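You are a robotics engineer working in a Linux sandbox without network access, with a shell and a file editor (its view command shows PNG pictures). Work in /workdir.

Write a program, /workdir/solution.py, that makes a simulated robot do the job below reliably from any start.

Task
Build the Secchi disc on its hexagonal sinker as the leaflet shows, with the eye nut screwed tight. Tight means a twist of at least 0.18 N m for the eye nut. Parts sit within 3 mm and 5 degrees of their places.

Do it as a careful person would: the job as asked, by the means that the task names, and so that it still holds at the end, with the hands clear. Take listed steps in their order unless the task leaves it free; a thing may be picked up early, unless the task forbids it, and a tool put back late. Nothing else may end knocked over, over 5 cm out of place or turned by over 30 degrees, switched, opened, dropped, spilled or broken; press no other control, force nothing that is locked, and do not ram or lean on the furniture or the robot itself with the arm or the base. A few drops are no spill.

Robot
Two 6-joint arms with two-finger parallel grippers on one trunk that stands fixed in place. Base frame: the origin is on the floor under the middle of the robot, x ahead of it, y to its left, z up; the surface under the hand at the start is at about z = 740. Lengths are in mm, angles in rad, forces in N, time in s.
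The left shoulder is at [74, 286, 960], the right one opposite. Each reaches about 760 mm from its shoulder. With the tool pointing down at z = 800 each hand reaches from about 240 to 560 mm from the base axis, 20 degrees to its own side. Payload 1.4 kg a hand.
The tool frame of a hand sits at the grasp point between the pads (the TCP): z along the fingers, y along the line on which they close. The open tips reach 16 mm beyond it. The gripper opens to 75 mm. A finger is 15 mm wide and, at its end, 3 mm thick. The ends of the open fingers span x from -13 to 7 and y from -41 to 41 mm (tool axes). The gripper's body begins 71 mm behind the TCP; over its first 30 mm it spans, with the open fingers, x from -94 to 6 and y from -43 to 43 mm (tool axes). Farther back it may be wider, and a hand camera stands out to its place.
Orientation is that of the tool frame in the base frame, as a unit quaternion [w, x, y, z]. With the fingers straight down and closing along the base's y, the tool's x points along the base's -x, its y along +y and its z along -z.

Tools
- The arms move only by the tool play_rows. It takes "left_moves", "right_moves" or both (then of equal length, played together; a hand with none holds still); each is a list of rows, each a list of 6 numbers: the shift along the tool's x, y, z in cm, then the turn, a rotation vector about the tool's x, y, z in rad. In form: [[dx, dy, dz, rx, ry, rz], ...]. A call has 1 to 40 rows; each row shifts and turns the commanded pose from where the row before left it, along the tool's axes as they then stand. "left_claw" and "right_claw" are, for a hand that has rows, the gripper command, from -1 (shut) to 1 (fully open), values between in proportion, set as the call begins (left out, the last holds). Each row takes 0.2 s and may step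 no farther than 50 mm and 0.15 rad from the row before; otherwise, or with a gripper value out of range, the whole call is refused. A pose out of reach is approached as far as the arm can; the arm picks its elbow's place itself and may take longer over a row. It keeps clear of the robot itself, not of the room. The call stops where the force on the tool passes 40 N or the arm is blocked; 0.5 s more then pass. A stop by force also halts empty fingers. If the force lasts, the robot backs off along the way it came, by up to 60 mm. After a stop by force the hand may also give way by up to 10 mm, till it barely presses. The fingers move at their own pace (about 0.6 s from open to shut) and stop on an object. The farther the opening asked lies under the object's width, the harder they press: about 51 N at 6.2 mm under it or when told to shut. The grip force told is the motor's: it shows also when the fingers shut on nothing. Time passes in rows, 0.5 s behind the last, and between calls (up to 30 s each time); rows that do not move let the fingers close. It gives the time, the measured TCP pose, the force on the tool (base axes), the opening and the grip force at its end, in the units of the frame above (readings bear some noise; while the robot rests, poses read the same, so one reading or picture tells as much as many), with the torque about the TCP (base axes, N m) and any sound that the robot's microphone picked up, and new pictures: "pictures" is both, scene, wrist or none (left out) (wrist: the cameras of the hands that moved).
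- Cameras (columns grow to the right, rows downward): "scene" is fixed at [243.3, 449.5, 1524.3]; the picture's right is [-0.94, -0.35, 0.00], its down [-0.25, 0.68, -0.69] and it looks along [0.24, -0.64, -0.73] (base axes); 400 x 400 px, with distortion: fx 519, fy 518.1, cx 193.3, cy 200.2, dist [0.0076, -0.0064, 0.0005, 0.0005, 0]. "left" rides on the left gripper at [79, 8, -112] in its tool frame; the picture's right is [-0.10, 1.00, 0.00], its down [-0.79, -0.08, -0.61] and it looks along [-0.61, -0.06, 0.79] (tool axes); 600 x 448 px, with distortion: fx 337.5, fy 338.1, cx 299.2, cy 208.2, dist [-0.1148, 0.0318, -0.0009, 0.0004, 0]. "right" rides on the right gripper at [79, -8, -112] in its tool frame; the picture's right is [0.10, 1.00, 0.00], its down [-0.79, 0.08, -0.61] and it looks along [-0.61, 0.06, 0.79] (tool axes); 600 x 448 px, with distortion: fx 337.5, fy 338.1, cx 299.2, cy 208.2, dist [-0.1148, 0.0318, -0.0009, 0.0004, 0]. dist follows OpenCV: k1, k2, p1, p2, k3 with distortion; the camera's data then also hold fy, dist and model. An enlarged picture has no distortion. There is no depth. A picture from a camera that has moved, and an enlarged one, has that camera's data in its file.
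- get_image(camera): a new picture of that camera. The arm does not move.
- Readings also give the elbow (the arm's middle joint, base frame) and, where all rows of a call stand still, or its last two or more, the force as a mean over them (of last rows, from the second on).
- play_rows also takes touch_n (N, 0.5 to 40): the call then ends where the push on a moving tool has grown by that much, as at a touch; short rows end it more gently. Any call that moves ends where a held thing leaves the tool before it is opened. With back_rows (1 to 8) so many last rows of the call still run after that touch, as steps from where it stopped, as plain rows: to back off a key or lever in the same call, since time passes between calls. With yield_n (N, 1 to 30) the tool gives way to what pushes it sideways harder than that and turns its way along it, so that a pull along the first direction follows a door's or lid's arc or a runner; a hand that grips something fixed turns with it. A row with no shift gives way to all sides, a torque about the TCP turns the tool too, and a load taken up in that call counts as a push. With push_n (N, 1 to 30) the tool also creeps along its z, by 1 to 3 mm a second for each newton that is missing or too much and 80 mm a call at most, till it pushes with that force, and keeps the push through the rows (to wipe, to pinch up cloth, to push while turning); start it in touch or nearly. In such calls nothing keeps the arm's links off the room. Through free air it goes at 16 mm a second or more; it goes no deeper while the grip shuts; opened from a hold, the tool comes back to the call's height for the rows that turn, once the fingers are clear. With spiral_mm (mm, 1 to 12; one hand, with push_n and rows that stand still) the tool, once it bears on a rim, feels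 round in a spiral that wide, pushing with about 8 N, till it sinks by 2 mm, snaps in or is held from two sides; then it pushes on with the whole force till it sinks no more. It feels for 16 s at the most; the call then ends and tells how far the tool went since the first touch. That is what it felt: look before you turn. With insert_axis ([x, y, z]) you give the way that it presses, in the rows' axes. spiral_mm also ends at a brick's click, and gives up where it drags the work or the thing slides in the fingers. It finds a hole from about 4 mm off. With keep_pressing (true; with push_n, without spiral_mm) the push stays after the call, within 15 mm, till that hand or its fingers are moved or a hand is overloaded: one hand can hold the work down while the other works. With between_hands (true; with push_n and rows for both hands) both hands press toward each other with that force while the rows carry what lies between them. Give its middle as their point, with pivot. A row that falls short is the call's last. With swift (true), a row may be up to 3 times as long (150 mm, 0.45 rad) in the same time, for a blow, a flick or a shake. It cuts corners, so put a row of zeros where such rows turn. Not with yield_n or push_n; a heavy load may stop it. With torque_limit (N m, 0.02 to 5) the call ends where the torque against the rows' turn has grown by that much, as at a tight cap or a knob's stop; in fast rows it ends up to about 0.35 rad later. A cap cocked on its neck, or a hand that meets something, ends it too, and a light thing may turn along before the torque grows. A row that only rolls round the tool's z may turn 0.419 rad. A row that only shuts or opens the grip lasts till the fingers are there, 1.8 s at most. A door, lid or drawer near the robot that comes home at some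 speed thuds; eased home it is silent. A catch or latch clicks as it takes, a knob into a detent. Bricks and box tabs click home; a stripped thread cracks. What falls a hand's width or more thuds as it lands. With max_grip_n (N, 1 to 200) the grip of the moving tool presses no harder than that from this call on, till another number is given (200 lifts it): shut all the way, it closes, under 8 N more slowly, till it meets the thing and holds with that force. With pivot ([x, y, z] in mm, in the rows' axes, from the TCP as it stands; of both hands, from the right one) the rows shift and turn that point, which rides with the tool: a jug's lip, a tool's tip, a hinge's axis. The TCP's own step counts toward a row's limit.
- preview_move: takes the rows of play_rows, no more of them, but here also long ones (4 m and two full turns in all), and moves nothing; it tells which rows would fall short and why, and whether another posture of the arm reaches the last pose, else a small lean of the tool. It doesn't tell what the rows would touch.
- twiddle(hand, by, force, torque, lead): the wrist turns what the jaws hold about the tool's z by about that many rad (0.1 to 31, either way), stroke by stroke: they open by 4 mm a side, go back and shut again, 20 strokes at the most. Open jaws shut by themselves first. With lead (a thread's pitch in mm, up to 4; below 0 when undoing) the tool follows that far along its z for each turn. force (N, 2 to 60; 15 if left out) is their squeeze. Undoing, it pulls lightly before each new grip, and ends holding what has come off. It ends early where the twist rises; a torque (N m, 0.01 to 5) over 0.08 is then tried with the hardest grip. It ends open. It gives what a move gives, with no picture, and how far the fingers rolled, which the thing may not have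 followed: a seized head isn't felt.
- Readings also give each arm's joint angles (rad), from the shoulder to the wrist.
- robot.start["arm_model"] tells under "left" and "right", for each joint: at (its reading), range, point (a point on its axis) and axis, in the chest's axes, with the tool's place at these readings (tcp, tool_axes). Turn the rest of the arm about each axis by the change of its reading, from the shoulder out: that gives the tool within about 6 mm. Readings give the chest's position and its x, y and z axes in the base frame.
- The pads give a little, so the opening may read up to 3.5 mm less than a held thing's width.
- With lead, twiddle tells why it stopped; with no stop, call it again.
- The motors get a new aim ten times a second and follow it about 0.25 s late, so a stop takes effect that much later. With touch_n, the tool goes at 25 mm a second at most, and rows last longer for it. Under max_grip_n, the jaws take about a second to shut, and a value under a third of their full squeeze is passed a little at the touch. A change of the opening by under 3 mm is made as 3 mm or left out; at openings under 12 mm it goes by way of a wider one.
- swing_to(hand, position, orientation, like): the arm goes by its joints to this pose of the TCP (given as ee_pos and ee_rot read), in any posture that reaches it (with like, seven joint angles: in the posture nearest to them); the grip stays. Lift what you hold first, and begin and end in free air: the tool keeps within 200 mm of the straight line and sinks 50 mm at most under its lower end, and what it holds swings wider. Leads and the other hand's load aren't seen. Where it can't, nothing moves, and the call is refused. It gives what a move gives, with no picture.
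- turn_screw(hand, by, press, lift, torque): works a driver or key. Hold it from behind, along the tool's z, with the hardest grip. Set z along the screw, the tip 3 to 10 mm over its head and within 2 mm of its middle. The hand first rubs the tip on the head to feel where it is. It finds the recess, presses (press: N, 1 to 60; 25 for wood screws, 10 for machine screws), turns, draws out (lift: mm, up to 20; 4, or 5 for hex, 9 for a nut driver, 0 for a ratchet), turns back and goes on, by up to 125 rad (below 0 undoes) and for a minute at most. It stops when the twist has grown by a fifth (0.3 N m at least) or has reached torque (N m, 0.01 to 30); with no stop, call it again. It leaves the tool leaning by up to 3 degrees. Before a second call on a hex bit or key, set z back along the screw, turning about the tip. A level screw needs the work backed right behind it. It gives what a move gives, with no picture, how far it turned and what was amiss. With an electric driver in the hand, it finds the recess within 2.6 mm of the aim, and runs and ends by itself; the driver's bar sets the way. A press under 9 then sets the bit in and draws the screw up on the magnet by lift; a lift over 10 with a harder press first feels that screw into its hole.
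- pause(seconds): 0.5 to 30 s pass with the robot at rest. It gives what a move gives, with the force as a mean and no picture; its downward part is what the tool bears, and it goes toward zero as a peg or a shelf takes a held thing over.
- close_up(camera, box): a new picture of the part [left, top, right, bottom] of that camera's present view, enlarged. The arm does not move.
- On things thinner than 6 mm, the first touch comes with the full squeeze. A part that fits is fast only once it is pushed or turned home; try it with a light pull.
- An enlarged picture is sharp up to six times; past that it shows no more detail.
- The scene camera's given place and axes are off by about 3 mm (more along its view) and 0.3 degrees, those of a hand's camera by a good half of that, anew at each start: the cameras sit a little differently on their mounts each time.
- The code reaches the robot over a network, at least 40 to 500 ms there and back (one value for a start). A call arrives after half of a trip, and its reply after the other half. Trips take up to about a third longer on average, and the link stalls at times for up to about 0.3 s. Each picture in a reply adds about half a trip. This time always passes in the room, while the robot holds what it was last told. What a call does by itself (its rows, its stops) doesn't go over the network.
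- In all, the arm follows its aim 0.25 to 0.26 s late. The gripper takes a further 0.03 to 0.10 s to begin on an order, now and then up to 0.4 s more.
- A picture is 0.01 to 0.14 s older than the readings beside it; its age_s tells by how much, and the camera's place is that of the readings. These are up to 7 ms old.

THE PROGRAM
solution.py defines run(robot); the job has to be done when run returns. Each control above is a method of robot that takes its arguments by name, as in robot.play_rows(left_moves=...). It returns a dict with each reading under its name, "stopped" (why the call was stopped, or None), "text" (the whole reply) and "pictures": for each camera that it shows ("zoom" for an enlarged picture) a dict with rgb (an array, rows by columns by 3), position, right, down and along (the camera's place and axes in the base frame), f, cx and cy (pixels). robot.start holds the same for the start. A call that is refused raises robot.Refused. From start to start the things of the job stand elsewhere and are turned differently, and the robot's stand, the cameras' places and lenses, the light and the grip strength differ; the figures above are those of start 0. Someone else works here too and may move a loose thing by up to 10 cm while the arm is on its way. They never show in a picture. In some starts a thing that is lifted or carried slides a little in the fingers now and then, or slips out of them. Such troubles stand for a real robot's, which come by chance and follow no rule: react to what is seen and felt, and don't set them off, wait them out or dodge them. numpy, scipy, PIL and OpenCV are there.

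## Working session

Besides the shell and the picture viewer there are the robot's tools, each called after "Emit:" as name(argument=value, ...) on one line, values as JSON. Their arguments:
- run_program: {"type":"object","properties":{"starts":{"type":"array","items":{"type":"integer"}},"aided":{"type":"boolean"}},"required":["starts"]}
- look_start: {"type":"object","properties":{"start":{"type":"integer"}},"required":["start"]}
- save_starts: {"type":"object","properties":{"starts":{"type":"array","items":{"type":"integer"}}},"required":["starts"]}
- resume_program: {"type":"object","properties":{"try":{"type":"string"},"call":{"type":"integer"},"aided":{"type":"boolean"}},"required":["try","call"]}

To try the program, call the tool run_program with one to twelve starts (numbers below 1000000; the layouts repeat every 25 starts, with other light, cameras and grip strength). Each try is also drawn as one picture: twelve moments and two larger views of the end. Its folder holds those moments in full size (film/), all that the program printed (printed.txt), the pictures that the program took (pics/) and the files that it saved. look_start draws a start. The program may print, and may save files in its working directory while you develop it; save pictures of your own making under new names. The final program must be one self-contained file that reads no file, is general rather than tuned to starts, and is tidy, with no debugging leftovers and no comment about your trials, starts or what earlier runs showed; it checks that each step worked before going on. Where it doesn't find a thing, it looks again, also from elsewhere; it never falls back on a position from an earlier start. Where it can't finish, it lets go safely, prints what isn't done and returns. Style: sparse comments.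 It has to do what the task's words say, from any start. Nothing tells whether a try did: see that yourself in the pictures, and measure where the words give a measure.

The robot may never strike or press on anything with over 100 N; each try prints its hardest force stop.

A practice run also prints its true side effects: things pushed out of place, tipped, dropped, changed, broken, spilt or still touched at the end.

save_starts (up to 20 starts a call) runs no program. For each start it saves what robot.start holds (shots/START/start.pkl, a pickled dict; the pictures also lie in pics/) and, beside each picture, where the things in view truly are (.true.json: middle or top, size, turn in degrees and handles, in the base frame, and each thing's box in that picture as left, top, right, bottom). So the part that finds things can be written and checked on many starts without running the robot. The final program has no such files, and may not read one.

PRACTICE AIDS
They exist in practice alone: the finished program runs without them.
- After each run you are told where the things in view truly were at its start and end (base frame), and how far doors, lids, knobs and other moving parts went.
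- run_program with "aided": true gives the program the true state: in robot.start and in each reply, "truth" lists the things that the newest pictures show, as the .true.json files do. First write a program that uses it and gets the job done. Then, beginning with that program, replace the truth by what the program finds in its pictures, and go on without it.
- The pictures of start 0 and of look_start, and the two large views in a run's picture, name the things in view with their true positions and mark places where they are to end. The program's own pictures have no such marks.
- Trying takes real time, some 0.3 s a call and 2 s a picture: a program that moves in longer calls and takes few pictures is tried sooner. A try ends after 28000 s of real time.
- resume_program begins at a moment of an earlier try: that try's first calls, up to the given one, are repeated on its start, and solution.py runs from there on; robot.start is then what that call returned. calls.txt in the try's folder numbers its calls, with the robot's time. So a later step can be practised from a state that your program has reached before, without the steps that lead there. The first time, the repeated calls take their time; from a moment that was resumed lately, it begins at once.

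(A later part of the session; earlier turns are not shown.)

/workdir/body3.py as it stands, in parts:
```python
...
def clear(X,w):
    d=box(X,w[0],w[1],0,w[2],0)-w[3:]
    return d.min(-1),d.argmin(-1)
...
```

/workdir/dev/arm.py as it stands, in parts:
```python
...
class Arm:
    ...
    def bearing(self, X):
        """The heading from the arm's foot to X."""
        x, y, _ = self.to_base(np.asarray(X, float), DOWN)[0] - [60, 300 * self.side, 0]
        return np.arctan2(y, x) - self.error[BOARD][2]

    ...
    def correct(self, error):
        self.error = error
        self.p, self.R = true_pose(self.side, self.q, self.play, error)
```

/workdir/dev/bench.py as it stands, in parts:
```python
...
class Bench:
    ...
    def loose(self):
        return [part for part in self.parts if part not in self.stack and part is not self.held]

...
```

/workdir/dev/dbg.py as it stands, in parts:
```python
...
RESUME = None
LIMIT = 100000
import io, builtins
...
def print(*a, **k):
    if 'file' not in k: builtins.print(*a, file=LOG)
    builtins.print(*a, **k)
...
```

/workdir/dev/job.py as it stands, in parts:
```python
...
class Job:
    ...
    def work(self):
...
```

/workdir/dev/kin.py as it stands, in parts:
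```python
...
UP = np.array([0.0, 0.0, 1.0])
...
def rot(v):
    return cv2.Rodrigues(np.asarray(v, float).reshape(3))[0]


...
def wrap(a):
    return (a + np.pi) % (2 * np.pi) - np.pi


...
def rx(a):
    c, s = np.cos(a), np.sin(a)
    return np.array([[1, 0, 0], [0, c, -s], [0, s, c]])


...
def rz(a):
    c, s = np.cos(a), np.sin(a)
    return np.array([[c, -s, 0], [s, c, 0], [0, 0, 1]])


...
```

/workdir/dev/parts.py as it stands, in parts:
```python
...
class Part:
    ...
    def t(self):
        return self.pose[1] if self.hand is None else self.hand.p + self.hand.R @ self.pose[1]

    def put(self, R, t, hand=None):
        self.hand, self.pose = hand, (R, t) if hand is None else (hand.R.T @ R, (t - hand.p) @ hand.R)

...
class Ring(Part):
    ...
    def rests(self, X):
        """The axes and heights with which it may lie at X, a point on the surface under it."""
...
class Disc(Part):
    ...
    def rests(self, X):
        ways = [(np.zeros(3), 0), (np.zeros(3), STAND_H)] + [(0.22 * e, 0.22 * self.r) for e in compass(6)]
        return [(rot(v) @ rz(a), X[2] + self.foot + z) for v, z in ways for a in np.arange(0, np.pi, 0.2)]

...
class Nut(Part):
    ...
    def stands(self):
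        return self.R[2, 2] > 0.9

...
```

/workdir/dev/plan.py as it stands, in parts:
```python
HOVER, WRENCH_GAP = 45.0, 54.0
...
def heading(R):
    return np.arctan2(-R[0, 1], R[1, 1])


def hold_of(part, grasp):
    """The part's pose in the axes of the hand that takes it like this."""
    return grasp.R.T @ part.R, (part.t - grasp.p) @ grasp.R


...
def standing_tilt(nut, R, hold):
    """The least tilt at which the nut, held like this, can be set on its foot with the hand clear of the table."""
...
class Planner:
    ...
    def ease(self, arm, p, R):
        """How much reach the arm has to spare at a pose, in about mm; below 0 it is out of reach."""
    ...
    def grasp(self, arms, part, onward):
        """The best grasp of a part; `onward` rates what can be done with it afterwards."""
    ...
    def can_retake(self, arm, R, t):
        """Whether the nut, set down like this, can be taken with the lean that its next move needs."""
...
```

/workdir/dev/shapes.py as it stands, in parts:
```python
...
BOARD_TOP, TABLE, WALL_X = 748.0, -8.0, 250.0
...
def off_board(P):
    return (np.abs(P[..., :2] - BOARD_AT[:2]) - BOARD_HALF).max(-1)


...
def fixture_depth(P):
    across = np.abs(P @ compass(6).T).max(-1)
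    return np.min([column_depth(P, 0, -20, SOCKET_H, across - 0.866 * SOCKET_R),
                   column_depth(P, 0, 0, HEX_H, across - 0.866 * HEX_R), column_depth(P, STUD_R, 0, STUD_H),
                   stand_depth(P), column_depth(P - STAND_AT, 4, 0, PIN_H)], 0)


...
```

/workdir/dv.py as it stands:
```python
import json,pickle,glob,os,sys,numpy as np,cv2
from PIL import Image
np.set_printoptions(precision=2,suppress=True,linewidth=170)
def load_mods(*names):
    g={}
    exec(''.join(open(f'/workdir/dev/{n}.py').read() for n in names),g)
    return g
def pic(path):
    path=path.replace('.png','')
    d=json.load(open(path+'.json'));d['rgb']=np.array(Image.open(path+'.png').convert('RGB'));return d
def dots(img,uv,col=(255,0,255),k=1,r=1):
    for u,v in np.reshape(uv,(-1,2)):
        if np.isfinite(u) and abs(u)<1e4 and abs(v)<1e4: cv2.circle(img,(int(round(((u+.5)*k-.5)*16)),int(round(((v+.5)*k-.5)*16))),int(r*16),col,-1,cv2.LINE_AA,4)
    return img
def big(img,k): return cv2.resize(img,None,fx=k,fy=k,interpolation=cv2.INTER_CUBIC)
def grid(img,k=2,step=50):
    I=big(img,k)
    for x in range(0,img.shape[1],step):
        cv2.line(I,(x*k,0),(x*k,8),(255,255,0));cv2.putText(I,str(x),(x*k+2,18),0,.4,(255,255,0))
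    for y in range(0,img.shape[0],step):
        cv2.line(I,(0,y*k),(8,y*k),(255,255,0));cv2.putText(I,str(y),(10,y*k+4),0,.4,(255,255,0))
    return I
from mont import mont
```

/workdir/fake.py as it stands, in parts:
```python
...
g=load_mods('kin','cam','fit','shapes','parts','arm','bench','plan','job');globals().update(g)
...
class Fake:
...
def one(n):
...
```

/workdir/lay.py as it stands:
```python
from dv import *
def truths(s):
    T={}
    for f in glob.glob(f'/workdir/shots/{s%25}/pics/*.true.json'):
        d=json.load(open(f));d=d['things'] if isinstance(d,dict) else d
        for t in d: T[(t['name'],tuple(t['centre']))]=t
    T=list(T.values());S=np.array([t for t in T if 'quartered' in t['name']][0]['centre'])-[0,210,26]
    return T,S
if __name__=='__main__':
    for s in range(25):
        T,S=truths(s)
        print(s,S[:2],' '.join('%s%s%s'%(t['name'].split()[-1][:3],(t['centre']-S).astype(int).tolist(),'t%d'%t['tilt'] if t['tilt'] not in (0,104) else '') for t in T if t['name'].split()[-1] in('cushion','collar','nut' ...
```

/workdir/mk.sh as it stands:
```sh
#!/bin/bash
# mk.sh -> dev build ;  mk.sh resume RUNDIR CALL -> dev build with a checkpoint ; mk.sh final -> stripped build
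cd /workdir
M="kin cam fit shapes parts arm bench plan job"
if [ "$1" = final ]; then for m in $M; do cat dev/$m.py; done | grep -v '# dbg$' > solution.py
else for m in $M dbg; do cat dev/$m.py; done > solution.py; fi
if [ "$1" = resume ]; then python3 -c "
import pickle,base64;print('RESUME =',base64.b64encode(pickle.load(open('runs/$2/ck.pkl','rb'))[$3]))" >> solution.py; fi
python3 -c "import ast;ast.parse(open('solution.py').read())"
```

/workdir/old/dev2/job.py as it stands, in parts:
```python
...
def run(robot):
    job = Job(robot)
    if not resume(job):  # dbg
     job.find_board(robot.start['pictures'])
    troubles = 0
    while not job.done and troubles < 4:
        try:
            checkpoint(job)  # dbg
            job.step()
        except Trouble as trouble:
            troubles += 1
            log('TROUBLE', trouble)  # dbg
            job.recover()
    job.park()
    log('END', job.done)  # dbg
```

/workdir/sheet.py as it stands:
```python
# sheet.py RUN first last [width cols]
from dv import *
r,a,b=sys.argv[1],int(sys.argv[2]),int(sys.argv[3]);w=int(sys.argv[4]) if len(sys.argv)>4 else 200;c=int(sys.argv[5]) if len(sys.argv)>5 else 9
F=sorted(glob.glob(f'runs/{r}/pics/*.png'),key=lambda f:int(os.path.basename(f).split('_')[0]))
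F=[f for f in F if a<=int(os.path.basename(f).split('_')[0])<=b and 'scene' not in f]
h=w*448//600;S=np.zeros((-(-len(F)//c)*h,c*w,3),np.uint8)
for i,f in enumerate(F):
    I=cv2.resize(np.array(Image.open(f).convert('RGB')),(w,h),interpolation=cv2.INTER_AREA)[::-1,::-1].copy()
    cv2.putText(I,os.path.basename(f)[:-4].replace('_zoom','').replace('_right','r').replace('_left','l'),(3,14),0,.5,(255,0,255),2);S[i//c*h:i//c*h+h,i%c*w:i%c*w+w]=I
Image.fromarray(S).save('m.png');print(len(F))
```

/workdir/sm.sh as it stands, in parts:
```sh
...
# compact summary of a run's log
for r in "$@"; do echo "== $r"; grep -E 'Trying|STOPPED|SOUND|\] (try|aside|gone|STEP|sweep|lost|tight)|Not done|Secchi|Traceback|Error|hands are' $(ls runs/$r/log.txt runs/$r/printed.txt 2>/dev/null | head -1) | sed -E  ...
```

View /workdir/m.png

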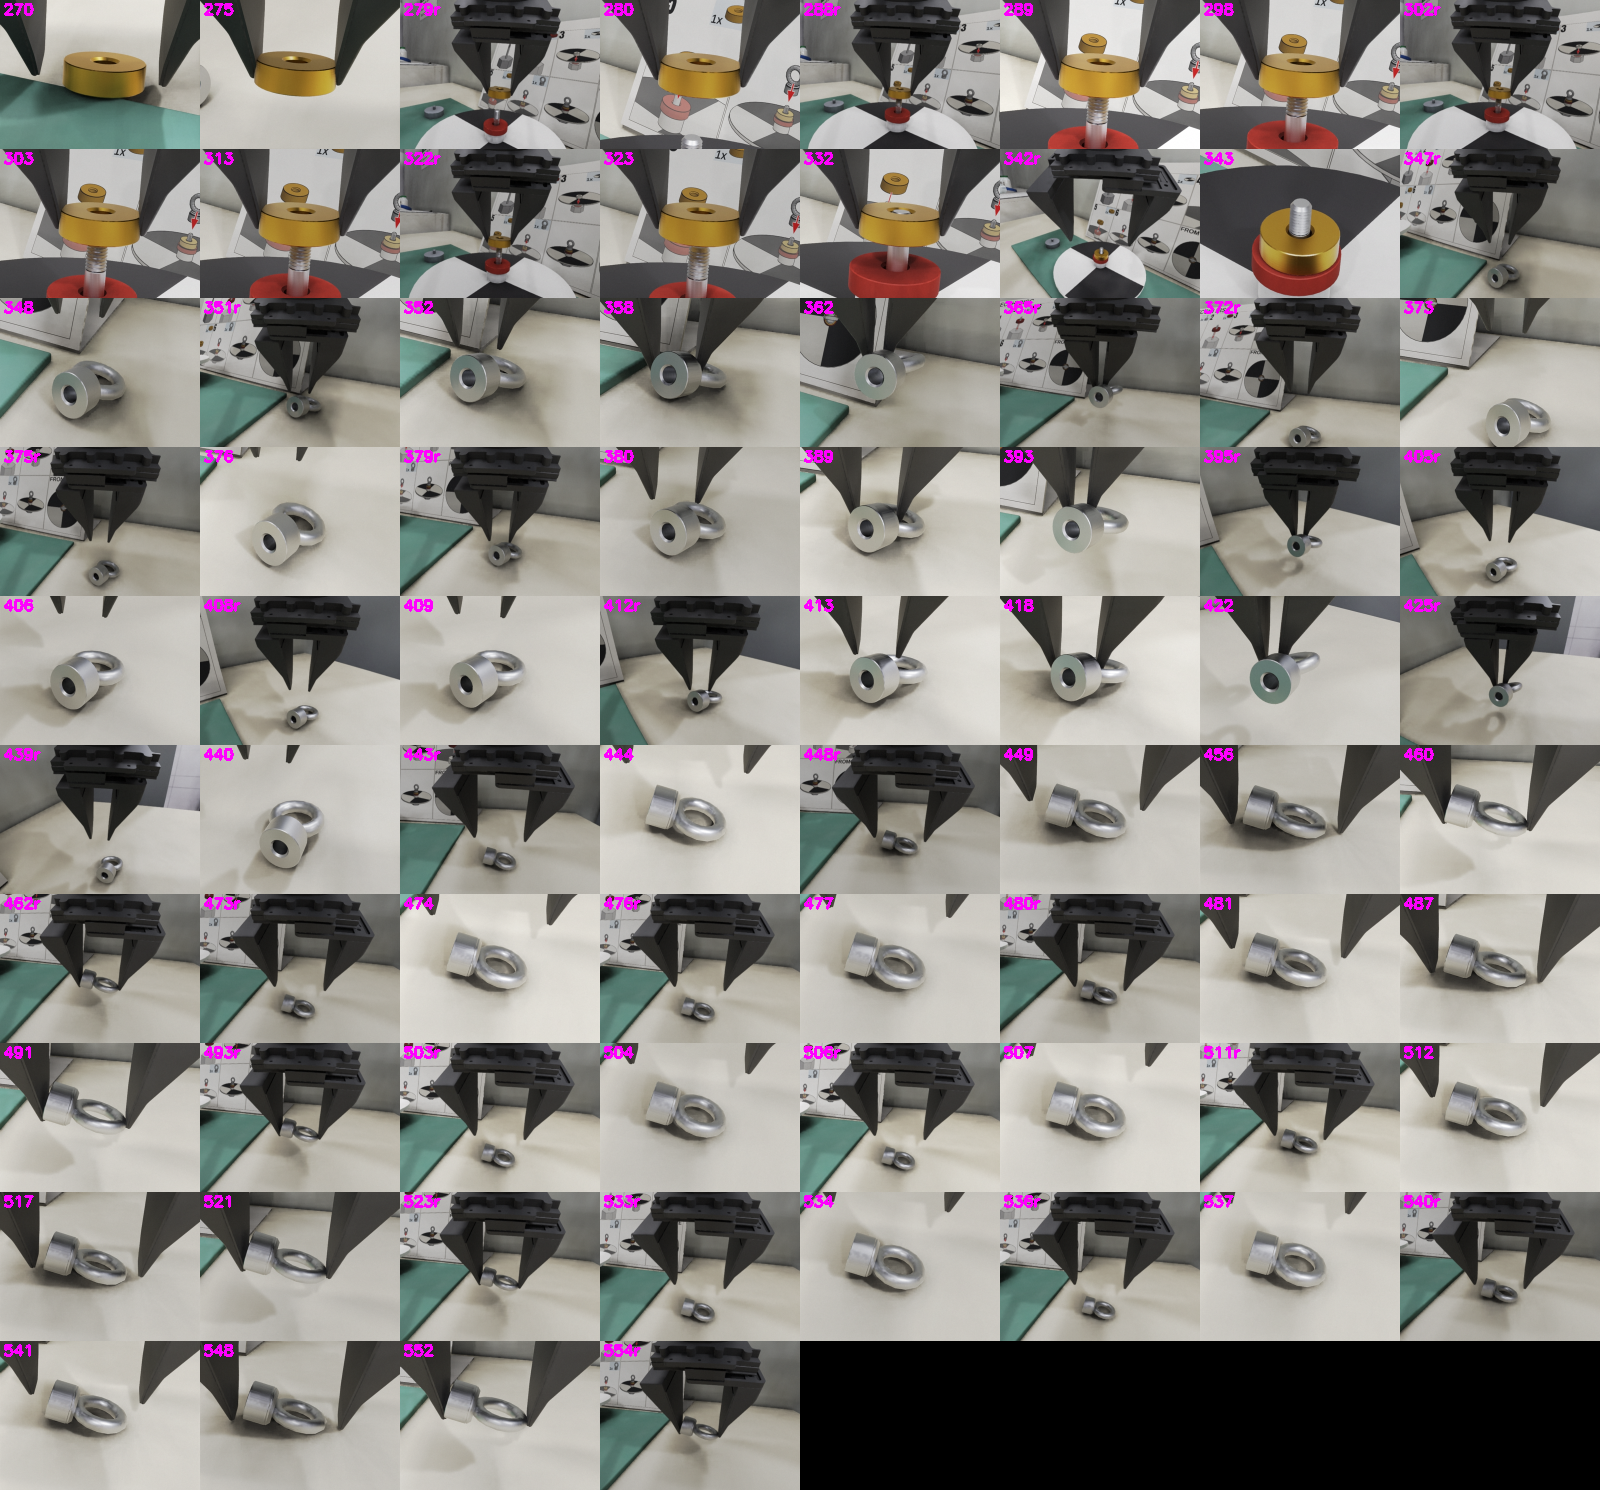

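```bash
cd /workdir && ./mk.sh && sed -i 's/^LIMIT = 100000/LIMIT = 620/' solution.py && grep -n "^LIMIT" solution.py && cat fake.py
```

```text
1851:LIMIT = 620
# planner/logic test with a perfect fake robot, no pictures.  fake.py [-v] [-j seed] layouts
import sys,time,types,traceback
from lay import *
g=load_mods('kin','cam','fit','shapes','parts','arm','bench','plan','job');globals().update(g)
V='-v' in sys.argv; JIT='-j' in sys.argv; OUT=[]
def lg(*a):
    if V and a[0] not in('down','turn','stroke','miss'): print('   ',*a)
    if a[0]=='grasp': lg.g='%s:%s m%.0f h%.1f l%.2f g%d'%(a[1][:3],a[2][0],a[3],a[5],a[6],a[7])
    if a[0]=='gap': OUT.append(lg.g)
    if a[0]=='aside': OUT.append('>%d,%d t%.0f'%(*a[2][:2],np.degrees(np.arccos(min(1,a[3][2])))))
    if a[0]=='sweep': OUT.append('sweep %s l%.2f %.0f'%(a[1][0],a[2][1],np.degrees(a[2][2]-a[2][3])))
    if a[0]=='travel' and a[3]<5: OUT.append('free%.0f'%a[3])
Arm.find_mount=lambda *a:True
BL=dict(rgb=np.zeros((8,8,3),np.uint8),right=[1,0,0],down=[0,1,0],along=[0,0,1],position=[0,0,0],f=1,cx=0,cy=0)
g.update(log=lg,truly=lambda *a:'',keep=lambda *a:0,checkpoint=lambda *a:0,spy=lambda *a:0,print=lambda *a:OUT.append('!! '+' '.join(map(str,a))) if 'is built' not in a[0] else 0)
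class Fake:
    class Refused(Exception): pass
    def __init__(s):
        s.st={h:[np.array([250,430.*k,980]),DOWN.copy(),75.] for h,k in(('left',1),('right',-1))};s.tw=0;s.n=0;s.start=s.reply()
    def reply(s):
        r={'stopped':None,'text':'',"pictures":{"left":BL,"right":BL}}
        for h,(p,R,gap) in s.st.items():
            x,y,z,w=Rot.from_matrix(R).as_quat();q,sp=inverse(1 if h=='left' else -1,p,R)
            if sp<0 or (q<Q_LOW).any() or (q>Q_HIGH).any(): OUT.append('REACH')
            r.update({h+'_ee_pos':p,h+'_ee_rot':[w,x,y,z],h+'_joint angles':np.insert(q,2,0),h+'_finger_gap':gap,h+'_force':[0,0,0],h+'_ft_torque':[0,0,s.tw],h+'_gripper_force':0})
        return r
    def play_rows(s,**k):
        s.n+=1
        for h,st in s.st.items():
            for row in k.get(h+'_moves',[]):
                assert np.linalg.norm(row[:3])<=5 and np.linalg.norm(row[3:])<=.15
                st[0]=st[0]+10*st[1]@row[:3];st[1]=st[1]@rot(row[3:])
            if h+'_claw' in k:
                c=(k[h+'_claw']+1)*37.5;B=s.job.bench
                if c==0:
                    if len(B.stack)==5: c=7;s.k=getattr(s,'k',0)+1;s.tw=.6*(B.nut.t[2]<106.1)
                    elif B.held: c=st[2]
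                    else: c=s.g.width-1
                st[2]=c
        return s.reply()
def one(n):
    T,S=truths(n);rb=Fake();OUT.clear();t0=time.time();rng=np.random.default_rng(n)
    class J(Job):
        def scan(s):
            for p in s.bench.loose():
                if p.t is None: p.put(*p.was)
        def measure(s,p): return True
        def approach(s,*a):
            a[0].was=a[0].pose;rb.g=Job.approach(s,*a);return rb.g
        def measure_held(s): pass
        def let_go(s):
            p=s.bench.held;Job.let_go(s)
            if p is s.bench.nut and p.stands() and np.linalg.norm(p.t[:2])>20: p.put(p.R,np.r_[p.t[:2],31+(TABLE if off_board(p.t)>0 else 0)])
    def res(job):
        rb.job=job;B=job.bench;B.calibrate=lambda *a:True;job.spread=lambda:0
        for a in job.arms: a.astray=False;a.look=lambda:None;a.correct(np.r_[a.error[:26],S[0],S[1],0])
        for t in T:
            c=t['centre']-S;R=np.eye(3)
            if 'nut' in t['name']: R=rz(np.radians(t['yaw']))@rx(np.radians(t['tilt']));B.nut.put(R,c+6.5*R[:,2])
            elif t['name'].split()[-1] in('cushion','collar'):
                if t['tilt']:
                    e=np.abs(c[:2]-BOARD_AT[:2])-BOARD_HALF;o=np.zeros(3);i=e.argmax();o[i]=np.sign((c-BOARD_AT)[i]);R=rot(np.cross(UP,o)*np.radians(t['tilt']))
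                (B.collar if 'collar' in t['name'] else next(k for k in B.cushions if k.t is None)).put(R,c)
        if JIT:
            for p in B.parts[1:]:
                for _ in range(50):
                    X=p.t+np.r_[rng.uniform(-70,70,2),0];X[2]=TABLE if off_board(X)>0 else 0
                    if B.room(X+10*UP,p)>p.size+8 and abs(off_board(X))>p.size and np.linalg.norm(X-STAND_AT)>124:
                        R,z=p.rests(np.r_[-50,0,X[2]])[rng.integers(36) if p is B.nut else 0];p.put(R,np.r_[X[:2],z]);break
        return True
    g['Job']=J;g['resume']=res
    try: run(rb)
    except Exception: OUT.append(traceback.format_exc())
    o=[k for i,k in enumerate(OUT) if i==0 or k!=OUT[i-1]]
    print(n,S[:2],rb.job.tight,'%.0fs'%(time.time()-t0),' | '.join(o),flush=True)
for n in [int(a) for a in sys.argv[1:] if a.isdigit()] or range(25): one(n)
```

Emit:
run_program(starts=[255,256,252,248], aided=true)

```text
start 255: the program ran to its end; ended at 724 s after 621 calls; force stops 0; side effects: sd eye is still touched; picture: runs/038_start255/film.png
truly, at the start (base frame, mm): rubber cushion middle [546.0, 111.0, 752.0], turned 1.0 degrees; rubber cushion middle [478.0, -51.0, 752.0], turned 104.0 degrees; quartered disc middle [542.0, 240.0, 774.0], turned -90.0 degrees; brass collar middle [527.0, -194.0, 749.0], turned -110.0 degrees; eye nut middle [628.0, -223.0, 749.0], turned 73.0 degrees
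truly, at the end (base frame, mm): rubber cushion middle [541.0, 31.0, 810.0], turned 104.0 degrees; quartered disc middle [541.0, 31.0, 796.0], turned -88.0 degrees; brass collar middle [541.0, 31.0, 819.0], turned -5.0 degrees; eye nut middle [541.0, 31.0, 855.0], turned 19.0 degrees; hexagonal sinker middle [541.0, 31.0, 792.0], turned -91.0 degrees; green work board middle [542.0, 80.0, 757.0], turned -90.0 degrees; secchi disc leaflet middle [743.0, 7.0, 883.0], turned -92.0 degrees

start 256: the program ran to its end; ended at 773 s after 621 calls; force stops 0; side effects: none; picture: runs/038_start256/film.png
truly, at the start (base frame, mm): rubber cushion middle [558.0, -368.0, 744.0], turned -14.0 degrees; rubber cushion middle [490.0, -37.0, 752.0], turned -122.0 degrees; quartered disc middle [542.0, 90.0, 774.0], turned -90.0 degrees; brass collar middle [433.0, -180.0, 751.0], turned 104.0 degrees; eye nut middle [554.0, -44.0, 757.0], turned -152.0 degrees; hexagonal sinker middle [542.0, -120.0, 791.0], turned -90.0 degrees; green work board middle [542.0, -70.0, 757.0], turned -90.0 degrees
truly, at the end (base frame, mm): rubber cushion middle [542.0, -121.0, 810.0], turned 16.0 degrees; quartered disc middle [543.0, -120.0, 796.0], turned -89.0 degrees; brass collar middle [542.0, -121.0, 818.0], turned 125.0 degrees; eye nut middle [542.0, -120.0, 848.0], turned 25.0 degrees; hexagonal sinker middle [542.0, -120.0, 791.0], turned -92.0 degrees; green work board middle [542.0, -70.0, 757.0], turned -90.0 degrees; secchi disc leaflet middle [744.0, -120.0, 883.0], turned -90.0 degrees

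start 252: the program ran to its end; ended at 813 s after 568 calls; force stops 0; side effects: none; picture: runs/038_start252/film.png
truly, at the start (base frame, mm): rubber cushion middle [515.0, -196.0, 752.0], turned 14.0 degrees; rubber cushion middle [443.0, -158.0, 752.0], turned -108.0 degrees; quartered disc middle [492.0, 140.0, 774.0], turned -90.0 degrees; brass collar middle [393.0, -316.0, 744.0], turned 111.0 degrees; eye nut middle [449.0, -308.0, 749.0], turned -120.0 degrees; hexagonal sinker middle [492.0, -70.0, 791.0], turned -90.0 degrees; green work board middle [492.0, -20.0, 757.0], turned -90.0 degrees
truly, at the end (base frame, mm): rubber cushion middle [491.0, -70.0, 810.0], turned 29.0 degrees; quartered disc middle [491.0, -70.0, 796.0], turned -89.0 degrees; brass collar middle [491.0, -70.0, 818.0], turned 137.0 degrees; eye nut middle [491.0, -70.0, 848.0], turned 74.0 degrees
The Secchi disc is built and its eye nut is tight.

start 248: the program ran to its end; ended at 799 s after 621 calls; force stops 0; side effects: sd eye is still touched; picture: runs/038_start248/film.png
truly, at the start (base frame, mm): rubber cushion middle [535.0, -207.0, 752.0], turned 120.0 degrees; rubber cushion middle [509.0, -265.0, 744.0], turned 175.0 degrees; quartered disc middle [592.0, 190.0, 774.0], turned -90.0 degrees; brass collar middle [490.0, -144.0, 752.0], turned 135.0 degrees; eye nut middle [514.0, -74.0, 757.0], turned 145.0 degrees; hexagonal sinker middle [592.0, -20.0, 791.0], turned -90.0 degrees; green work board middle [592.0, 30.0, 757.0], turned -90.0 degrees
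truly, at the end (base frame, mm): rubber cushion middle [591.0, -20.0, 810.0], turned -154.0 degrees; quartered disc middle [592.0, -20.0, 796.0], turned -88.0 degrees; brass collar middle [591.0, -20.0, 818.0], turned 137.0 degrees; eye nut middle [591.0, -20.0, 848.0], turned -105.0 degrees; hexagonal sinker middle [591.0, -20.0, 791.0], turned -92.0 degrees; green work board middle [591.0, 30.0, 757.0], turned -90.0 degrees; secchi disc leaflet middle [798.0, -7.0, 883.0], turned -90.0 degrees
Trying again: the cushion is not where it was
```

```bash
cd /workdir && for r in 255 256 252; do echo == $r; grep -E "grasp eye|aside eye|STEP|Trying|held eye" runs/038_start$r/log.txt | sed -E "s/ board .* cpu.*//; s/'//g; s/ +/ /g" | cut -c1-170 | tail -42; done
```

```text
== 255
[18] STEP []
[103] STEP [cushion]
[133] STEP [cushion]
[190] STEP [cushion, disc]
[272] STEP [cushion, disc, cushion]
[429] STEP [cushion, disc, cushion, collar]
[429] grasp eye nut right 6.5 [ 81.88 -243.87 12.45] 0.15 0.75 22.9
[433] grasp eye nut right 8.2 [ 82.07 -243.6 11.95] 0.16 0.75 22.9
[446] held eye nut 0.9 66 [ 4.93 -12.99 13.52] [-0.62 -0.36 0.7 ] 6.8 [ 95.18 -252.89 45.42] ERR [ 0.7 0.5 -0.1] yaw 87.0 tilt 95
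[453] aside eye nut [ -15.76 -305.24 -0.17] [-0.14 -0.96 -0.24] [-0.69 -0.23 0.56] ERR [-0.9 0. 0.4] yaw -7.0 tilt 104
[457] STEP [cushion, disc, cushion, collar]
[457] grasp eye nut right 10.6 [ -13.87 -311.89 10.94] 1.42 0.75 49.5
[464] grasp eye nut right 9.8 [ -15.64 -311.52 10.98] 1.41 0.75 49.5
[478] held eye nut 0.76 110 [ 2.63 0.25 11.69] [ 0.86 -0.03 -0.51] 35.0 [ -13.81 -307.57 45.41] ERR [-1.1 -1.3 0.8] yaw -3.0 tilt 103
[492] aside eye nut [ -39.19 -304.92 29.36] [ 0.06 -0.19 0.98] [0.79 0.1 4.56] ERR [-1.6 -0.7 2. ] yaw 9.0 tilt 11
[496] STEP [cushion, disc, cushion, collar]
[496] grasp eye nut right 33.2 [ -41.72 -293.56 29.48] -1.49 0.75 49.5
[502] grasp eye nut right 33.1 [ -41.01 -291.44 28.97] -1.5 0.75 49.5
[523] held eye nut 0.91 115 [-1.45 0.04 7.16] [-0.66 -0. -0.75] 35.0 [ -39.72 -297.85 68.36] ERR [ 0.3 -1. -0.1] yaw 9.0 tilt 0
[528] held eye nut 0.79 115 [-1.1 0.09 6.5 ] [-0.65 0. -0.76] 35.0 [ -3.71 -3.98 137.3 ] ERR [-0.7 -2. -0.2] yaw 124.0 tilt 2
[535] held eye nut 0.78 115 [-1.06 0.06 6.42] [-0.66 -0. -0.76] 35.0 [ 0.61 -0.09 120.05] ERR [-0.5 -1.1 -0.5] yaw 123.0 tilt 3
[544] held eye nut 0.82 112 [-1.08 0.05 6.49] [-0.69 0. -0.73] 35.0 [ 0.53 0.61 115.36] ERR [-0.7 -1.6 -0.1] yaw 124.0 tilt 4
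[550] STEP [cushion, disc, cushion, collar, eye nut]
== 256
[19] STEP []
[83] STEP [cushion]
[116] STEP [cushion]
[116] grasp eye nut left 5.9 [-2.37 72.48 17.98] 0.15 0.75 22.9
[121] grasp eye nut left 8.1 [-3.74 71.78 18.67] 0.17 0.75 22.9
[135] held eye nut 0.94 61 [ 1.35 11.59 13.05] [ 0.76 0.52 -0.39] 11.0 [ 9.22 79.9 52.36] ERR [0.5 0.5 1.8] yaw -149.0 tilt 103
[143] aside eye nut [-188.74 68.26 -0.36] [-0.09 0.96 -0.25] [ 1.24 -1.66 0.48] ERR [ 1.9 -0. -0.8] yaw -174.0 tilt 105
[147] STEP [cushion]
[209] STEP [cushion, disc]
[292] STEP [cushion, disc, cushion]
[365] STEP [cushion, disc, cushion, collar]
[365] grasp eye nut left 24.6 [-193.29 73.84 9.91] -0.24 0.75 49.5
[370] grasp eye nut left 28.4 [-192.86 73.96 9.89] -0.25 0.75 49.5
[384] held eye nut 0.87 103 [ 1.29 -0.01 11.37] [ 0.84 0.29 -0.46] 33.8 [-189.85 68.75 44.44] ERR [0.8 1.5 1.9] yaw -173.0 tilt 103
[396] aside eye nut [-188.96 69.71 25.81] [0.21 0.23 0.95] [ 0.98 -0.26 0.59] ERR [ 1.7 0.2 -0.4] yaw 132.0 tilt 19
[401] STEP [cushion, disc, cushion, collar]
[401] grasp eye nut right 39.7 [-200.74 59.49 29.21] 0.08 0.5 49.5
[406] grasp eye nut right 41.9 [-200.03 60.38 29.14] 0.08 0.5 49.5
[419] held eye nut 0.96 112 [0.95 0.16 7.24] [-0.46 -0. -0.89] 35.0 [-198.46 60.96 67.6 ] ERR [-1.3 0.1 0.1] yaw 135.0 tilt 0
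[423] held eye nut 0.92 112 [1.11 0.18 6.92] [-0.46 -0. -0.89] 35.0 [ -1.41 -0.1 131.86] ERR [-2.5 -0.1 0.4] yaw 111.0 tilt 2
[429] held eye nut 0.92 112 [1.08 0.18 7. ] [-0.45 -0. -0.89] 35.0 [ 0.2 -0.09 120.13] ERR [-1.8 -0.1 0.6] yaw 111.0 tilt 2
[439] held eye nut 0.91 113 [1.03 0.18 7.15] [-0.49 -0. -0.87] 35.0 [ 0.8 -0.01 115.54] ERR [-1.4 -0.1 0. ] yaw 111.0 tilt 4
[445] STEP [cushion, disc, cushion, collar, eye nut]
== 252
[20] STEP []
[80] STEP [cushion]
[107] STEP [cushion]
[170] STEP [cushion, disc]
[218] STEP [cushion, disc, cushion]
[278] STEP [cushion, disc, cushion, collar]
[278] grasp eye nut right 8.8 [ -51.68 -248.61 12.32] 0.12 0.5 22.9
[282] grasp eye nut right 16.1 [ -51.88 -230.15 10.88] -0.81 0.75 49.5
[286] grasp eye nut right 17.1 [ -52.02 -230.31 11.34] -0.81 0.75 49.5
[342] held eye nut 0.89 104 [ 4.26 -0.13 14.83] [ 0.83 -0.32 -0.45] 33.0 [ -50.22 -233.25 40.62] ERR [ 0.4 -0.2 1. ] yaw -118.0 tilt 103
[355] aside eye nut [ -88.79 -305.17 27.69] [-0.03 -0.31 0.95] [ 1.18 -0.15 2.46] ERR [ 1.4 -1.2 1.5] yaw 0.0 tilt 18
[359] STEP [cushion, disc, cushion, collar]
[359] grasp eye nut right 35.7 [ -88.88 -289.39 31.37] -1.37 0.5 49.5
[365] grasp eye nut right 37.9 [ -89.3 -288.99 29.79] -1.36 0.5 49.5
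[376] held eye nut 0.91 114 [-1.09 0.05 7.19] [-0.45 0. -0.89] 35.0 [ -91.32 -292.17 62.57] ERR [ 0.6 -0.4 0.1] yaw 1.0 tilt 1
[380] held eye nut 0.89 112 [-0.95 0. 6.87] [-0.45 0. -0.89] 35.0 [ -1.73 -4.6 132.26] ERR [ 0.2 -0.6 -0.2] yaw 117.0 tilt 2
[384] held eye nut 0.94 112 [-0.76 0.05 6.59] [-0.45 0. -0.9 ] 35.0 [ -0.77 -0.65 121.47] ERR [-0.8 -0.6 -0. ] yaw 117.0 tilt 2
[396] held eye nut 0.92 112 [-0.66 -0.01 6.58] [-0.42 0. -0.91] 35.0 [ -0.8 -0.55 113.99] ERR [ 0.4 -0.4 0.5] yaw 117.0 tilt 0
[403] STEP [cushion, disc, cushion, collar, eye nut]
[567] STEP [cushion, disc, cushion, collar]
[567] STEP [cushion, disc, cushion, collar, eye nut]
```

```bash
cd /workdir && grep -n -B14 -A6 "Trying again" runs/038_start248/log.txt | grep -v '\] cal ' | sed -E "s/ +/ /g" | cut -c1-190
```

```text
25-[21] travel right [-92.75 -17.96 99.56] 55.7 1
27-[23] STEP [] board [592.0, 30.0, 757.0] -90.0 cpu 14
28-[23] grasp cushion right 37.0 [ -64.24 -187.89 17.35] -0.02 0.76 48.0
29-[24] travel right [ -64.24 -187.89 62.35] 38.5 1
31-[27] measure cushion 0.97 75 [ -56.97 -186.71 4.1 ] [-0.01 -0. 1. ] -0.0 ERR [0. 0.3 0.1] yaw 120.0 tilt 0
32-[27] grasp cushion right 38.8 [ -63.76 -187.91 17.11] -0.02 0.76 48.0
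34-[30] measure cushion 0.85 71 [ -56.87 -186.68 4.04] [-0. -0. 1.] -0.0 ERR [0.1 0.3 0. ] yaw 120.0 tilt 0
35-[30] miss [ -0.66 -0.91 -17.5 ] [-5.6 -0.2 3. ] 0
36-[34] down [ -57. -187.8 2.89] [ 0.35 0.01 -0.91] [-0.1 -0.8 1.7] 0.6 47.9
37-[35] down [ -57.48 -187.1 1.81] [ 0.76 -0.09 -1.22] [-2.3 -0.4 2.2] 0.9 47.9
38-[36] measure cushion 0.56 68 [ -56.32 -185.66 4.05] [-0. -0. 1.] -0.0 ERR [0.7 1.3 0. ] yaw 120.0 tilt 0
39:Trying again: the cushion is not where it was
40-[37] STEP [] board [592.0, 30.0, 757.0] -90.0 cpu 15
41-[38] travel right [-125.36 -200.29 183.78] 26.6 1
43-[41] spot cushion (0.99, 87, array([ -57.48, -186.76, 4.69]), array([-0.01, -0.01, 1. ]), 'ERR [-0.5 0.2 0.7] yaw 120.0 tilt 0')
44-[41] grasp cushion right 34.1 [ -61.02 -192.71 17.61] 0.86 0.76 48.0
45-[42] travel right [ -61.02 -192.71 62.61] 38.7 1
```

```bash
cd /workdir && cat > mc3.py <<'E'
# how many picks the nut takes, with real arm errors and placement noise.  mc3.py seed runs...
import sys,time,pickle,glob,collections
A=sys.argv[1:];sys.argv=sys.argv[:1]
exec(open('fake.py').read().split('def one(n)')[0])
seed=int(A[0]);N=int(A[1]);H=collections.Counter();MER=[]
for r in A[2:]:
    ck=pickle.load(open(r+'/ck.pkl','rb'));st=[pickle.loads(v) for v in ck.values()]
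    first=next((s for s in st if s[0][0][4][2]),None);late=[s for s in st if len(s[0][1])==4]
    if not late or not first: continue
    rng=np.random.default_rng([seed,int(r.split('start')[1])])
    for it in range(N):
        rb=Fake();OUT.clear()
        class J(Job):
            def scan(s):
                for p in s.bench.loose():
                    if p.t is None: p.put(*p.was)
            def measure(s,p): return True
            def approach(s,*a):
                a[0].was=a[0].pose;rb.g=Job.approach(s,*a);s.picks+=1;MER.append(rb.g.merit);return rb.g
            def measure_held(s):
                p=s.bench.held
                if not getattr(p,'shaken',0) and not p.stands():
                    k=.2 if rb.g.width<15 else .05
                    p.put(rot(s.arm.R[:,1]*rng.normal()*.05)@rz(rng.normal()*k)@p.R,p.t+rng.normal(size=3),s.arm)
                p.shaken=1
            def let_go(s):
                p=s.bench.held;Job.let_go(s);p.shaken=0
                if np.linalg.norm(p.t[:2])>20:
                    X=p.t+np.r_[rng.normal(size=2)*1.5,0];z=TABLE if off_board(X)>0 else 0
                    if p.stands(): p.put(rz(rng.normal()*.06)@p.R,np.r_[X[:2],31+z])
                    else: p.put(rz(np.arctan2(p.R[0,2],-p.R[1,2])+rng.normal()*.08)@rx(1.815),np.r_[X[:2],7.3+z])
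            def fasten(s): s.tight=True
            def spread(s): pass
        job=J(rb);job.picks=0;rb.job=job;B=job.bench;B.calibrate=lambda *a:True
        for a,sa in zip(job.arms,late[0][1]): a.astray=False;a.look=lambda:None;a.correct(sa[0])
        B.cushions[0].put(np.eye(3),34*UP);B.disc.put(np.eye(3),51*UP);B.cushions[1].put(np.eye(3),62*UP);B.collar.put(np.eye(3),70.5*UP)
        B.stack=[B.cushions[0],B.disc,B.cushions[1],B.collar]
        c=first[0][0][4][2][1]
        if np.linalg.norm(c[:2])<135: c=np.array([-165,rng.uniform(-100,100),0])
        while True:
            X=c+np.r_[rng.uniform(-70,70,2),0];X[2]=TABLE if off_board(X)>0 else 0
            if np.linalg.norm(X[:2])>140 and X[0]<100 and abs(off_board(X))>25 and fixture_depth(X+10*UP)>34: break
        R,z=B.nut.rests(np.r_[-50,0,X[2]])[rng.integers(36)];B.nut.put(R,np.r_[X[:2],z])
        class Stop(Exception): pass
        step=job.step
        def lim():
            if job.picks>7: raise Stop
            step()
        job.step=lim
        try: job.work()
        except Stop: pass
        bad=[k for k in OUT if k[:2]=='!!']
        H[job.picks if job.tight else 'fail']+=1;H['troubles']+=bool(bad)
        if not job.tight or job.picks>3 or bad: print(r[-3:],X[:2].round(),job.tight,job.picks,' | '.join(k for i,k in enumerate(OUT) if i==0 or k!=OUT[i-1]).replace('eye:','').replace('Trying again: ','')[:330],flush=True)
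print(dict(H),'merit pct',np.percentile(MER,[2,10,25,50]).round())
E
export OMP_NUM_THREADS=1; R=$(ls -d runs/034_* runs/035_* runs/038_*); R1=$(echo $R | tr ' ' '\n' | awk 'NR%2'); R2=$(echo $R | tr ' ' '\n' | awk 'NR%2==0'); echo $R1 > r1.txt; echo $R2 > r2.txt
time (timeout 560 python3 mc3.py 0 5 $R1 > f1.txt 2>&1 & timeout 560 python3 mc3.py 0 5 $R2 > f2.txt 2>&1; wait); cat f1.txt f2.txt
```

```text
{2: 36, 'troubles': 0, 3: 34} merit pct [11. 12. 23. 32.]
225 [ -79. -137.] True 4 r m11 h0.4 l0.50 g63 | >-89,-304 t104 | r m24 h1.6 l0.63 g49 | >-89,-304 t104 | r m34 h0.1 l0.75 g49 | >-89,-304 t18 | r m38 h-1.3 l0.50 g49
229 [-135. -246.] True 4 r m12 h-0.1 l0.50 g22 | >-190,-255 t104 | r m21 h1.6 l0.63 g49 | >-139,-304 t104 | r m32 h0.0 l0.75 g49 | >-139,-304 t14 | r m38 h-1.3 l0.50 g49
233 [ -11. -159.] True 4 r m11 h0.5 l0.50 g22 | >-14,-304 t104 | r m24 h-1.6 l0.63 g49 | >-14,-304 t104 | r m34 h0.1 l0.75 g49 | >-14,-304 t14 | r m38 h-1.6 l0.50 g49
{2: 34, 'troubles': 0, 3: 33, 4: 3} merit pct [11. 12. 23. 32.]
real	2m40.135s
user	5m8.103s
sys	0m0.284s
```

```bash
cd /workdir && awk '/^\[(28[6-9]|29[0-9]|3[0-3][0-9]|34[0-2])\]/' runs/038_start252/log.txt | grep -v '\] cal ' | sed -E "s/ +/ /g" | cut -c1-170; python3 sheet.py 037_start256 330 470 200 8
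```

```text
[286] measure eye nut 0.83 123 [ -47.66 -235.52 -0.9 ] [-0.85 0.47 -0.23] -120.6 ERR [ 0.9 -0.6 -0.4] yaw -120.0 tilt 104
[286] grasp eye nut right 17.1 [ -52.02 -230.31 11.34] -0.81 0.75 49.5
[289] measure eye nut 0.81 118 [ -47.62 -235.53 -0.68] [-0.85 0.47 -0.23] -120.5 ERR [ 0.9 -0.6 -0.2] yaw -120.0 tilt 104
[289] miss [ -0.92 0.03 -13.19] [-1.4 -1. 1. ] 0
[292] down [ -46.02 -235.78 -0.15] [-4.01 1.75 -2.58] [-2.4 -0.2 2.6] 2.3 49.1
[293] down [ -45.93 -236.3 -1.08] [-5.15 1.61 -4.46] [-1.1 0. 2.5] 4.3 49.1
[294] down [ -45.92 -236.63 -1.9 ] [-6.39 2.69 -5.82] [-2.9 -0.6 3.3] 5.8 49.1
[295] down [ -45.99 -236.5 -3.3 ] [-7.49 3.22 -6.48] [-0.5 0.6 2.5] 6.5 49.1
[296] down [ -45.97 -237.27 -4.05] [-8.65 3.89 -7.87] [-1.6 -0.1 4.6] 8.1 49.0
[298] measure eye nut 0.8 115 [ -47.66 -234.69 -0.77] [-0.85 0.47 -0.23] -120.6 ERR [ 0.9 0.2 -0.3] yaw -120.0 tilt 104
[298] miss [-2.98 0.45 -0.31] [ 2. 0.5 -1.4] 0
[309] down [ -44.5 -232.27 1.17] [-5.55 -2.45 -3.63] [-2.9 -0.7 -1.7] 3.0 49.1
[310] down [ -44.65 -233.97 0.47] [-7.45 -3.19 -5.87] [-3.7 -0.1 4.8] 5.3 49.1
[311] down [ -44.63 -233.58 0.35] [-9.39 -4.34 -8.72] [-2.6 1.7 6.7] 8.2 49.0
[312] down [ -44.53 -233.55 0.05] [ -9.49 -4.24 -11.39] [-3.8 1.8 9.2] 10.9 49.0
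[313] down [ -44.43 -233.54 -0.05] [ -9.59 -4.34 -14.26] [-6.3 2.6 12.2] 13.8 48.8
[315] measure eye nut 0.81 118 [ -47.08 -237.35 -1.03] [-0.85 0.47 -0.24] -120.6 ERR [ 1.4 -2.4 -0.5] yaw -120.0 tilt 104
[315] miss [ 0.95 -5.58 -5.22] [-0.4 0.8 2.7] 1
[322] down [ -45.36 -236.73 5.02] [-0.83 1.79 1.29] [-0.5 -0.3 -0.1] 2.9 49.1
[323] down [ -46.29 -237.29 3.59] [-1.12 2.1 -0.29] [-2.5 0. -2. ] 4.4 49.1
[324] down [ -48.21 -236.93 -0.53] [0.13 1.28 0.78] [-1.6 -0.6 0.5] 3.3 49.1
[325] down [ -47.9 -237.5 -2.77] [0.3 1.03 0.25] [-1.4 -0.2 2. ] 3.9 49.1
[326] down [ -47.06 -238.03 -3.22] [-0.23 1.49 -1.12] [-1.8 -0.8 2.4] 5.3 49.1
[327] down [ -46.19 -238.31 -3.82] [-1.33 2.42 -2.55] [-2.7 -0.5 2.9] 6.8 49.1
[329] measure eye nut 0.8 115 [ -47.16 -235.22 -0.45] [-0.85 0.47 -0.23] -120.3 ERR [ 1.4 -0.3 0.1] yaw -120.0 tilt 104
[329] miss [-2.74 0.44 -0.65] [ 0.9 -1.4 -2.1] 1
[332] down [ -47.82 -235.71 -0.77] [0.25 3.88 1.08] [-0.3 -1.4 0.2] 2.3 49.1
[333] down [ -47.52 -235.63 -0.87] [ 0.11 4.07 -1.23] [-1.7 -1.6 3.2] 4.6 49.0
[334] down [ -46.33 -235.92 -1.51] [-1. 4.05 -2.87] [-0.1 -0.5 2.2] 6.3 49.0
[335] down [ -45.37 -236.67 -2.64] [-2.58 5.37 -3.86] [-4.9 -1.1 4.8] 7.4 49.1
[336] down [ -45. -236.5 -2.55] [-4.2 5.56 -6.25] [-2.4 -1.2 3.3] 9.9 49.0
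[337] down [ -44.09 -237.32 -3.89] [-5.1 6.26 -7.53] [-2.8 -0.9 4.3] 11.4 49.0
[339] measure eye nut 0.75 116 [ -46.93 -235.82 -0.79] [-0.85 0.47 -0.24] -120.4 ERR [ 1.6 -0.9 -0.2] yaw -120.0 tilt 104
[339] miss [-1.14 -0.26 -2.24] [-1. -1.4 0. ] 1
[340] gap 33.0 31.9 [0.65 2.78 1.99] [ 1.3 -1.7 1.5]
[342] held eye nut 0.89 104 [ 4.26 -0.13 14.83] [ 0.83 -0.32 -0.45] 33.0 [ -50.22 -233.25 40.62] ERR [ 0.4 -0.2 1. ] yaw -118.0 tilt 103
[342] travel right [ -91.58 -291.66 62.77] 22.0 1
29
```

View /workdir/m.png

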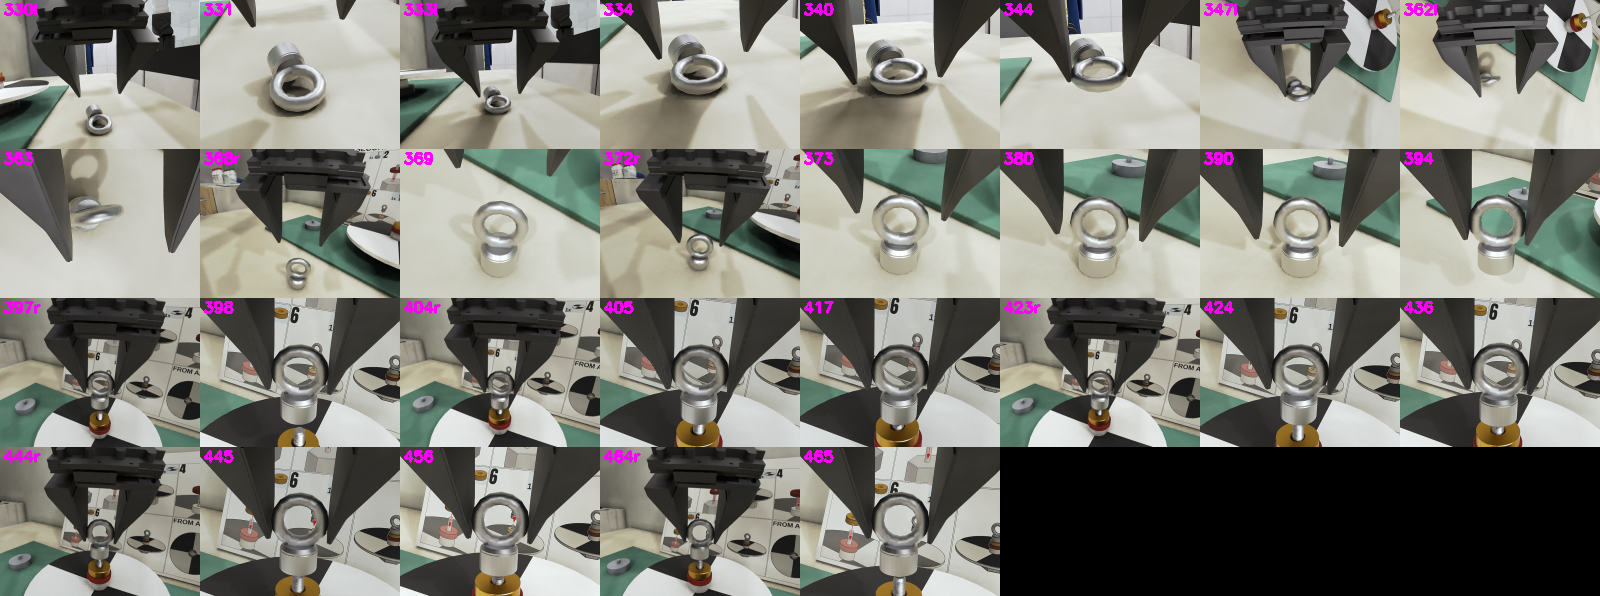

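```bash
cd /workdir && python3 sheet.py 037_start256 105 200 266 6; cat > t255.py <<'E'
import sys,pickle
A=sys.argv[1:];sys.argv=sys.argv[:1]
exec(open('fake.py').read().split('def one(n)')[0])
st=[pickle.loads(v) for v in pickle.load(open('runs/038_start255/ck.pkl','rb')).values()]
late=[s for s in st if len(s[0][1])==4][1]
rb=Fake();job=Job(rb);B=job.bench
for a,sa in zip(job.arms,late[1]): a.correct(sa[0])
print(np.round(np.degrees(job.arms[0].error[:6]),1))
B.cushions[0].put(np.eye(3),34*UP);B.disc.put(np.eye(3),51*UP);B.stack=[B.cushions[0],B.disc]
for yaw in (-15,-7,0,4,10,20):
  for y in (-305,):
    B.nut.put(rz(np.radians(yaw))@rx(1.815),np.array([-16,y,-.7]))
    def onward(arm,R,hold,gap):
        tilt=standing_tilt(B.nut,R,hold);return -30. if tilt is None else -30*tilt
    def only(arm,R,hold,gap):
        tilt=standing_tilt(B.nut,R,hold);return -300. if tilt is None else -30*tilt
    o=[]
    for f in (onward,only):
        g=job.plan.grasp(job.arms,B.nut,f);o.append('m%.0f w%.0f h%.2f l%.2f ease %.0f tilt %s'%(g.merit,g.width,wrap(heading(g.R)-g.arm.bearing(g.p)),np.arctan2(-g.R[2,0],-g.R[2,2]),min(job.plan.ease(g.arm,g.p+h*UP,g.R) for h in (0,HOVER)),standing_tilt(B.nut,g.R,hold_of(B.nut,g))))
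    print(yaw,job.plan.can_retake(job.arms[0],B.nut.R,B.nut.t),' | '.join(o))
E
OMP_NUM_THREADS=1 python3 t255.py
```

```text
26
[-0.  -1.   1.  -2.5 -1.4 -0.2]
-15 False m28 w36 h1.27 l0.75 ease 50 tilt 0.2 | m28 w36 h1.27 l0.75 ease 50 tilt 0.2
-7 False m28 w36 h1.41 l0.75 ease 50 tilt 0.2 | m28 w36 h1.41 l0.75 ease 50 tilt 0.2
0 False m22 w36 h1.53 l0.75 ease 32 tilt 0.2 | m22 w36 h1.53 l0.75 ease 32 tilt 0.2
4 False m19 w36 h1.60 l0.75 ease 22 tilt 0.2 | m19 w36 h1.60 l0.75 ease 22 tilt 0.2
10 False m14 w36 h1.70 l0.63 ease 17 tilt 0.32 | m14 w36 h1.70 l0.63 ease 17 tilt 0.32
20 False m9 w50 h0.28 l0.50 ease 50 tilt None | m4 w36 h1.29 l0.75 ease 36 tilt 0.36
```

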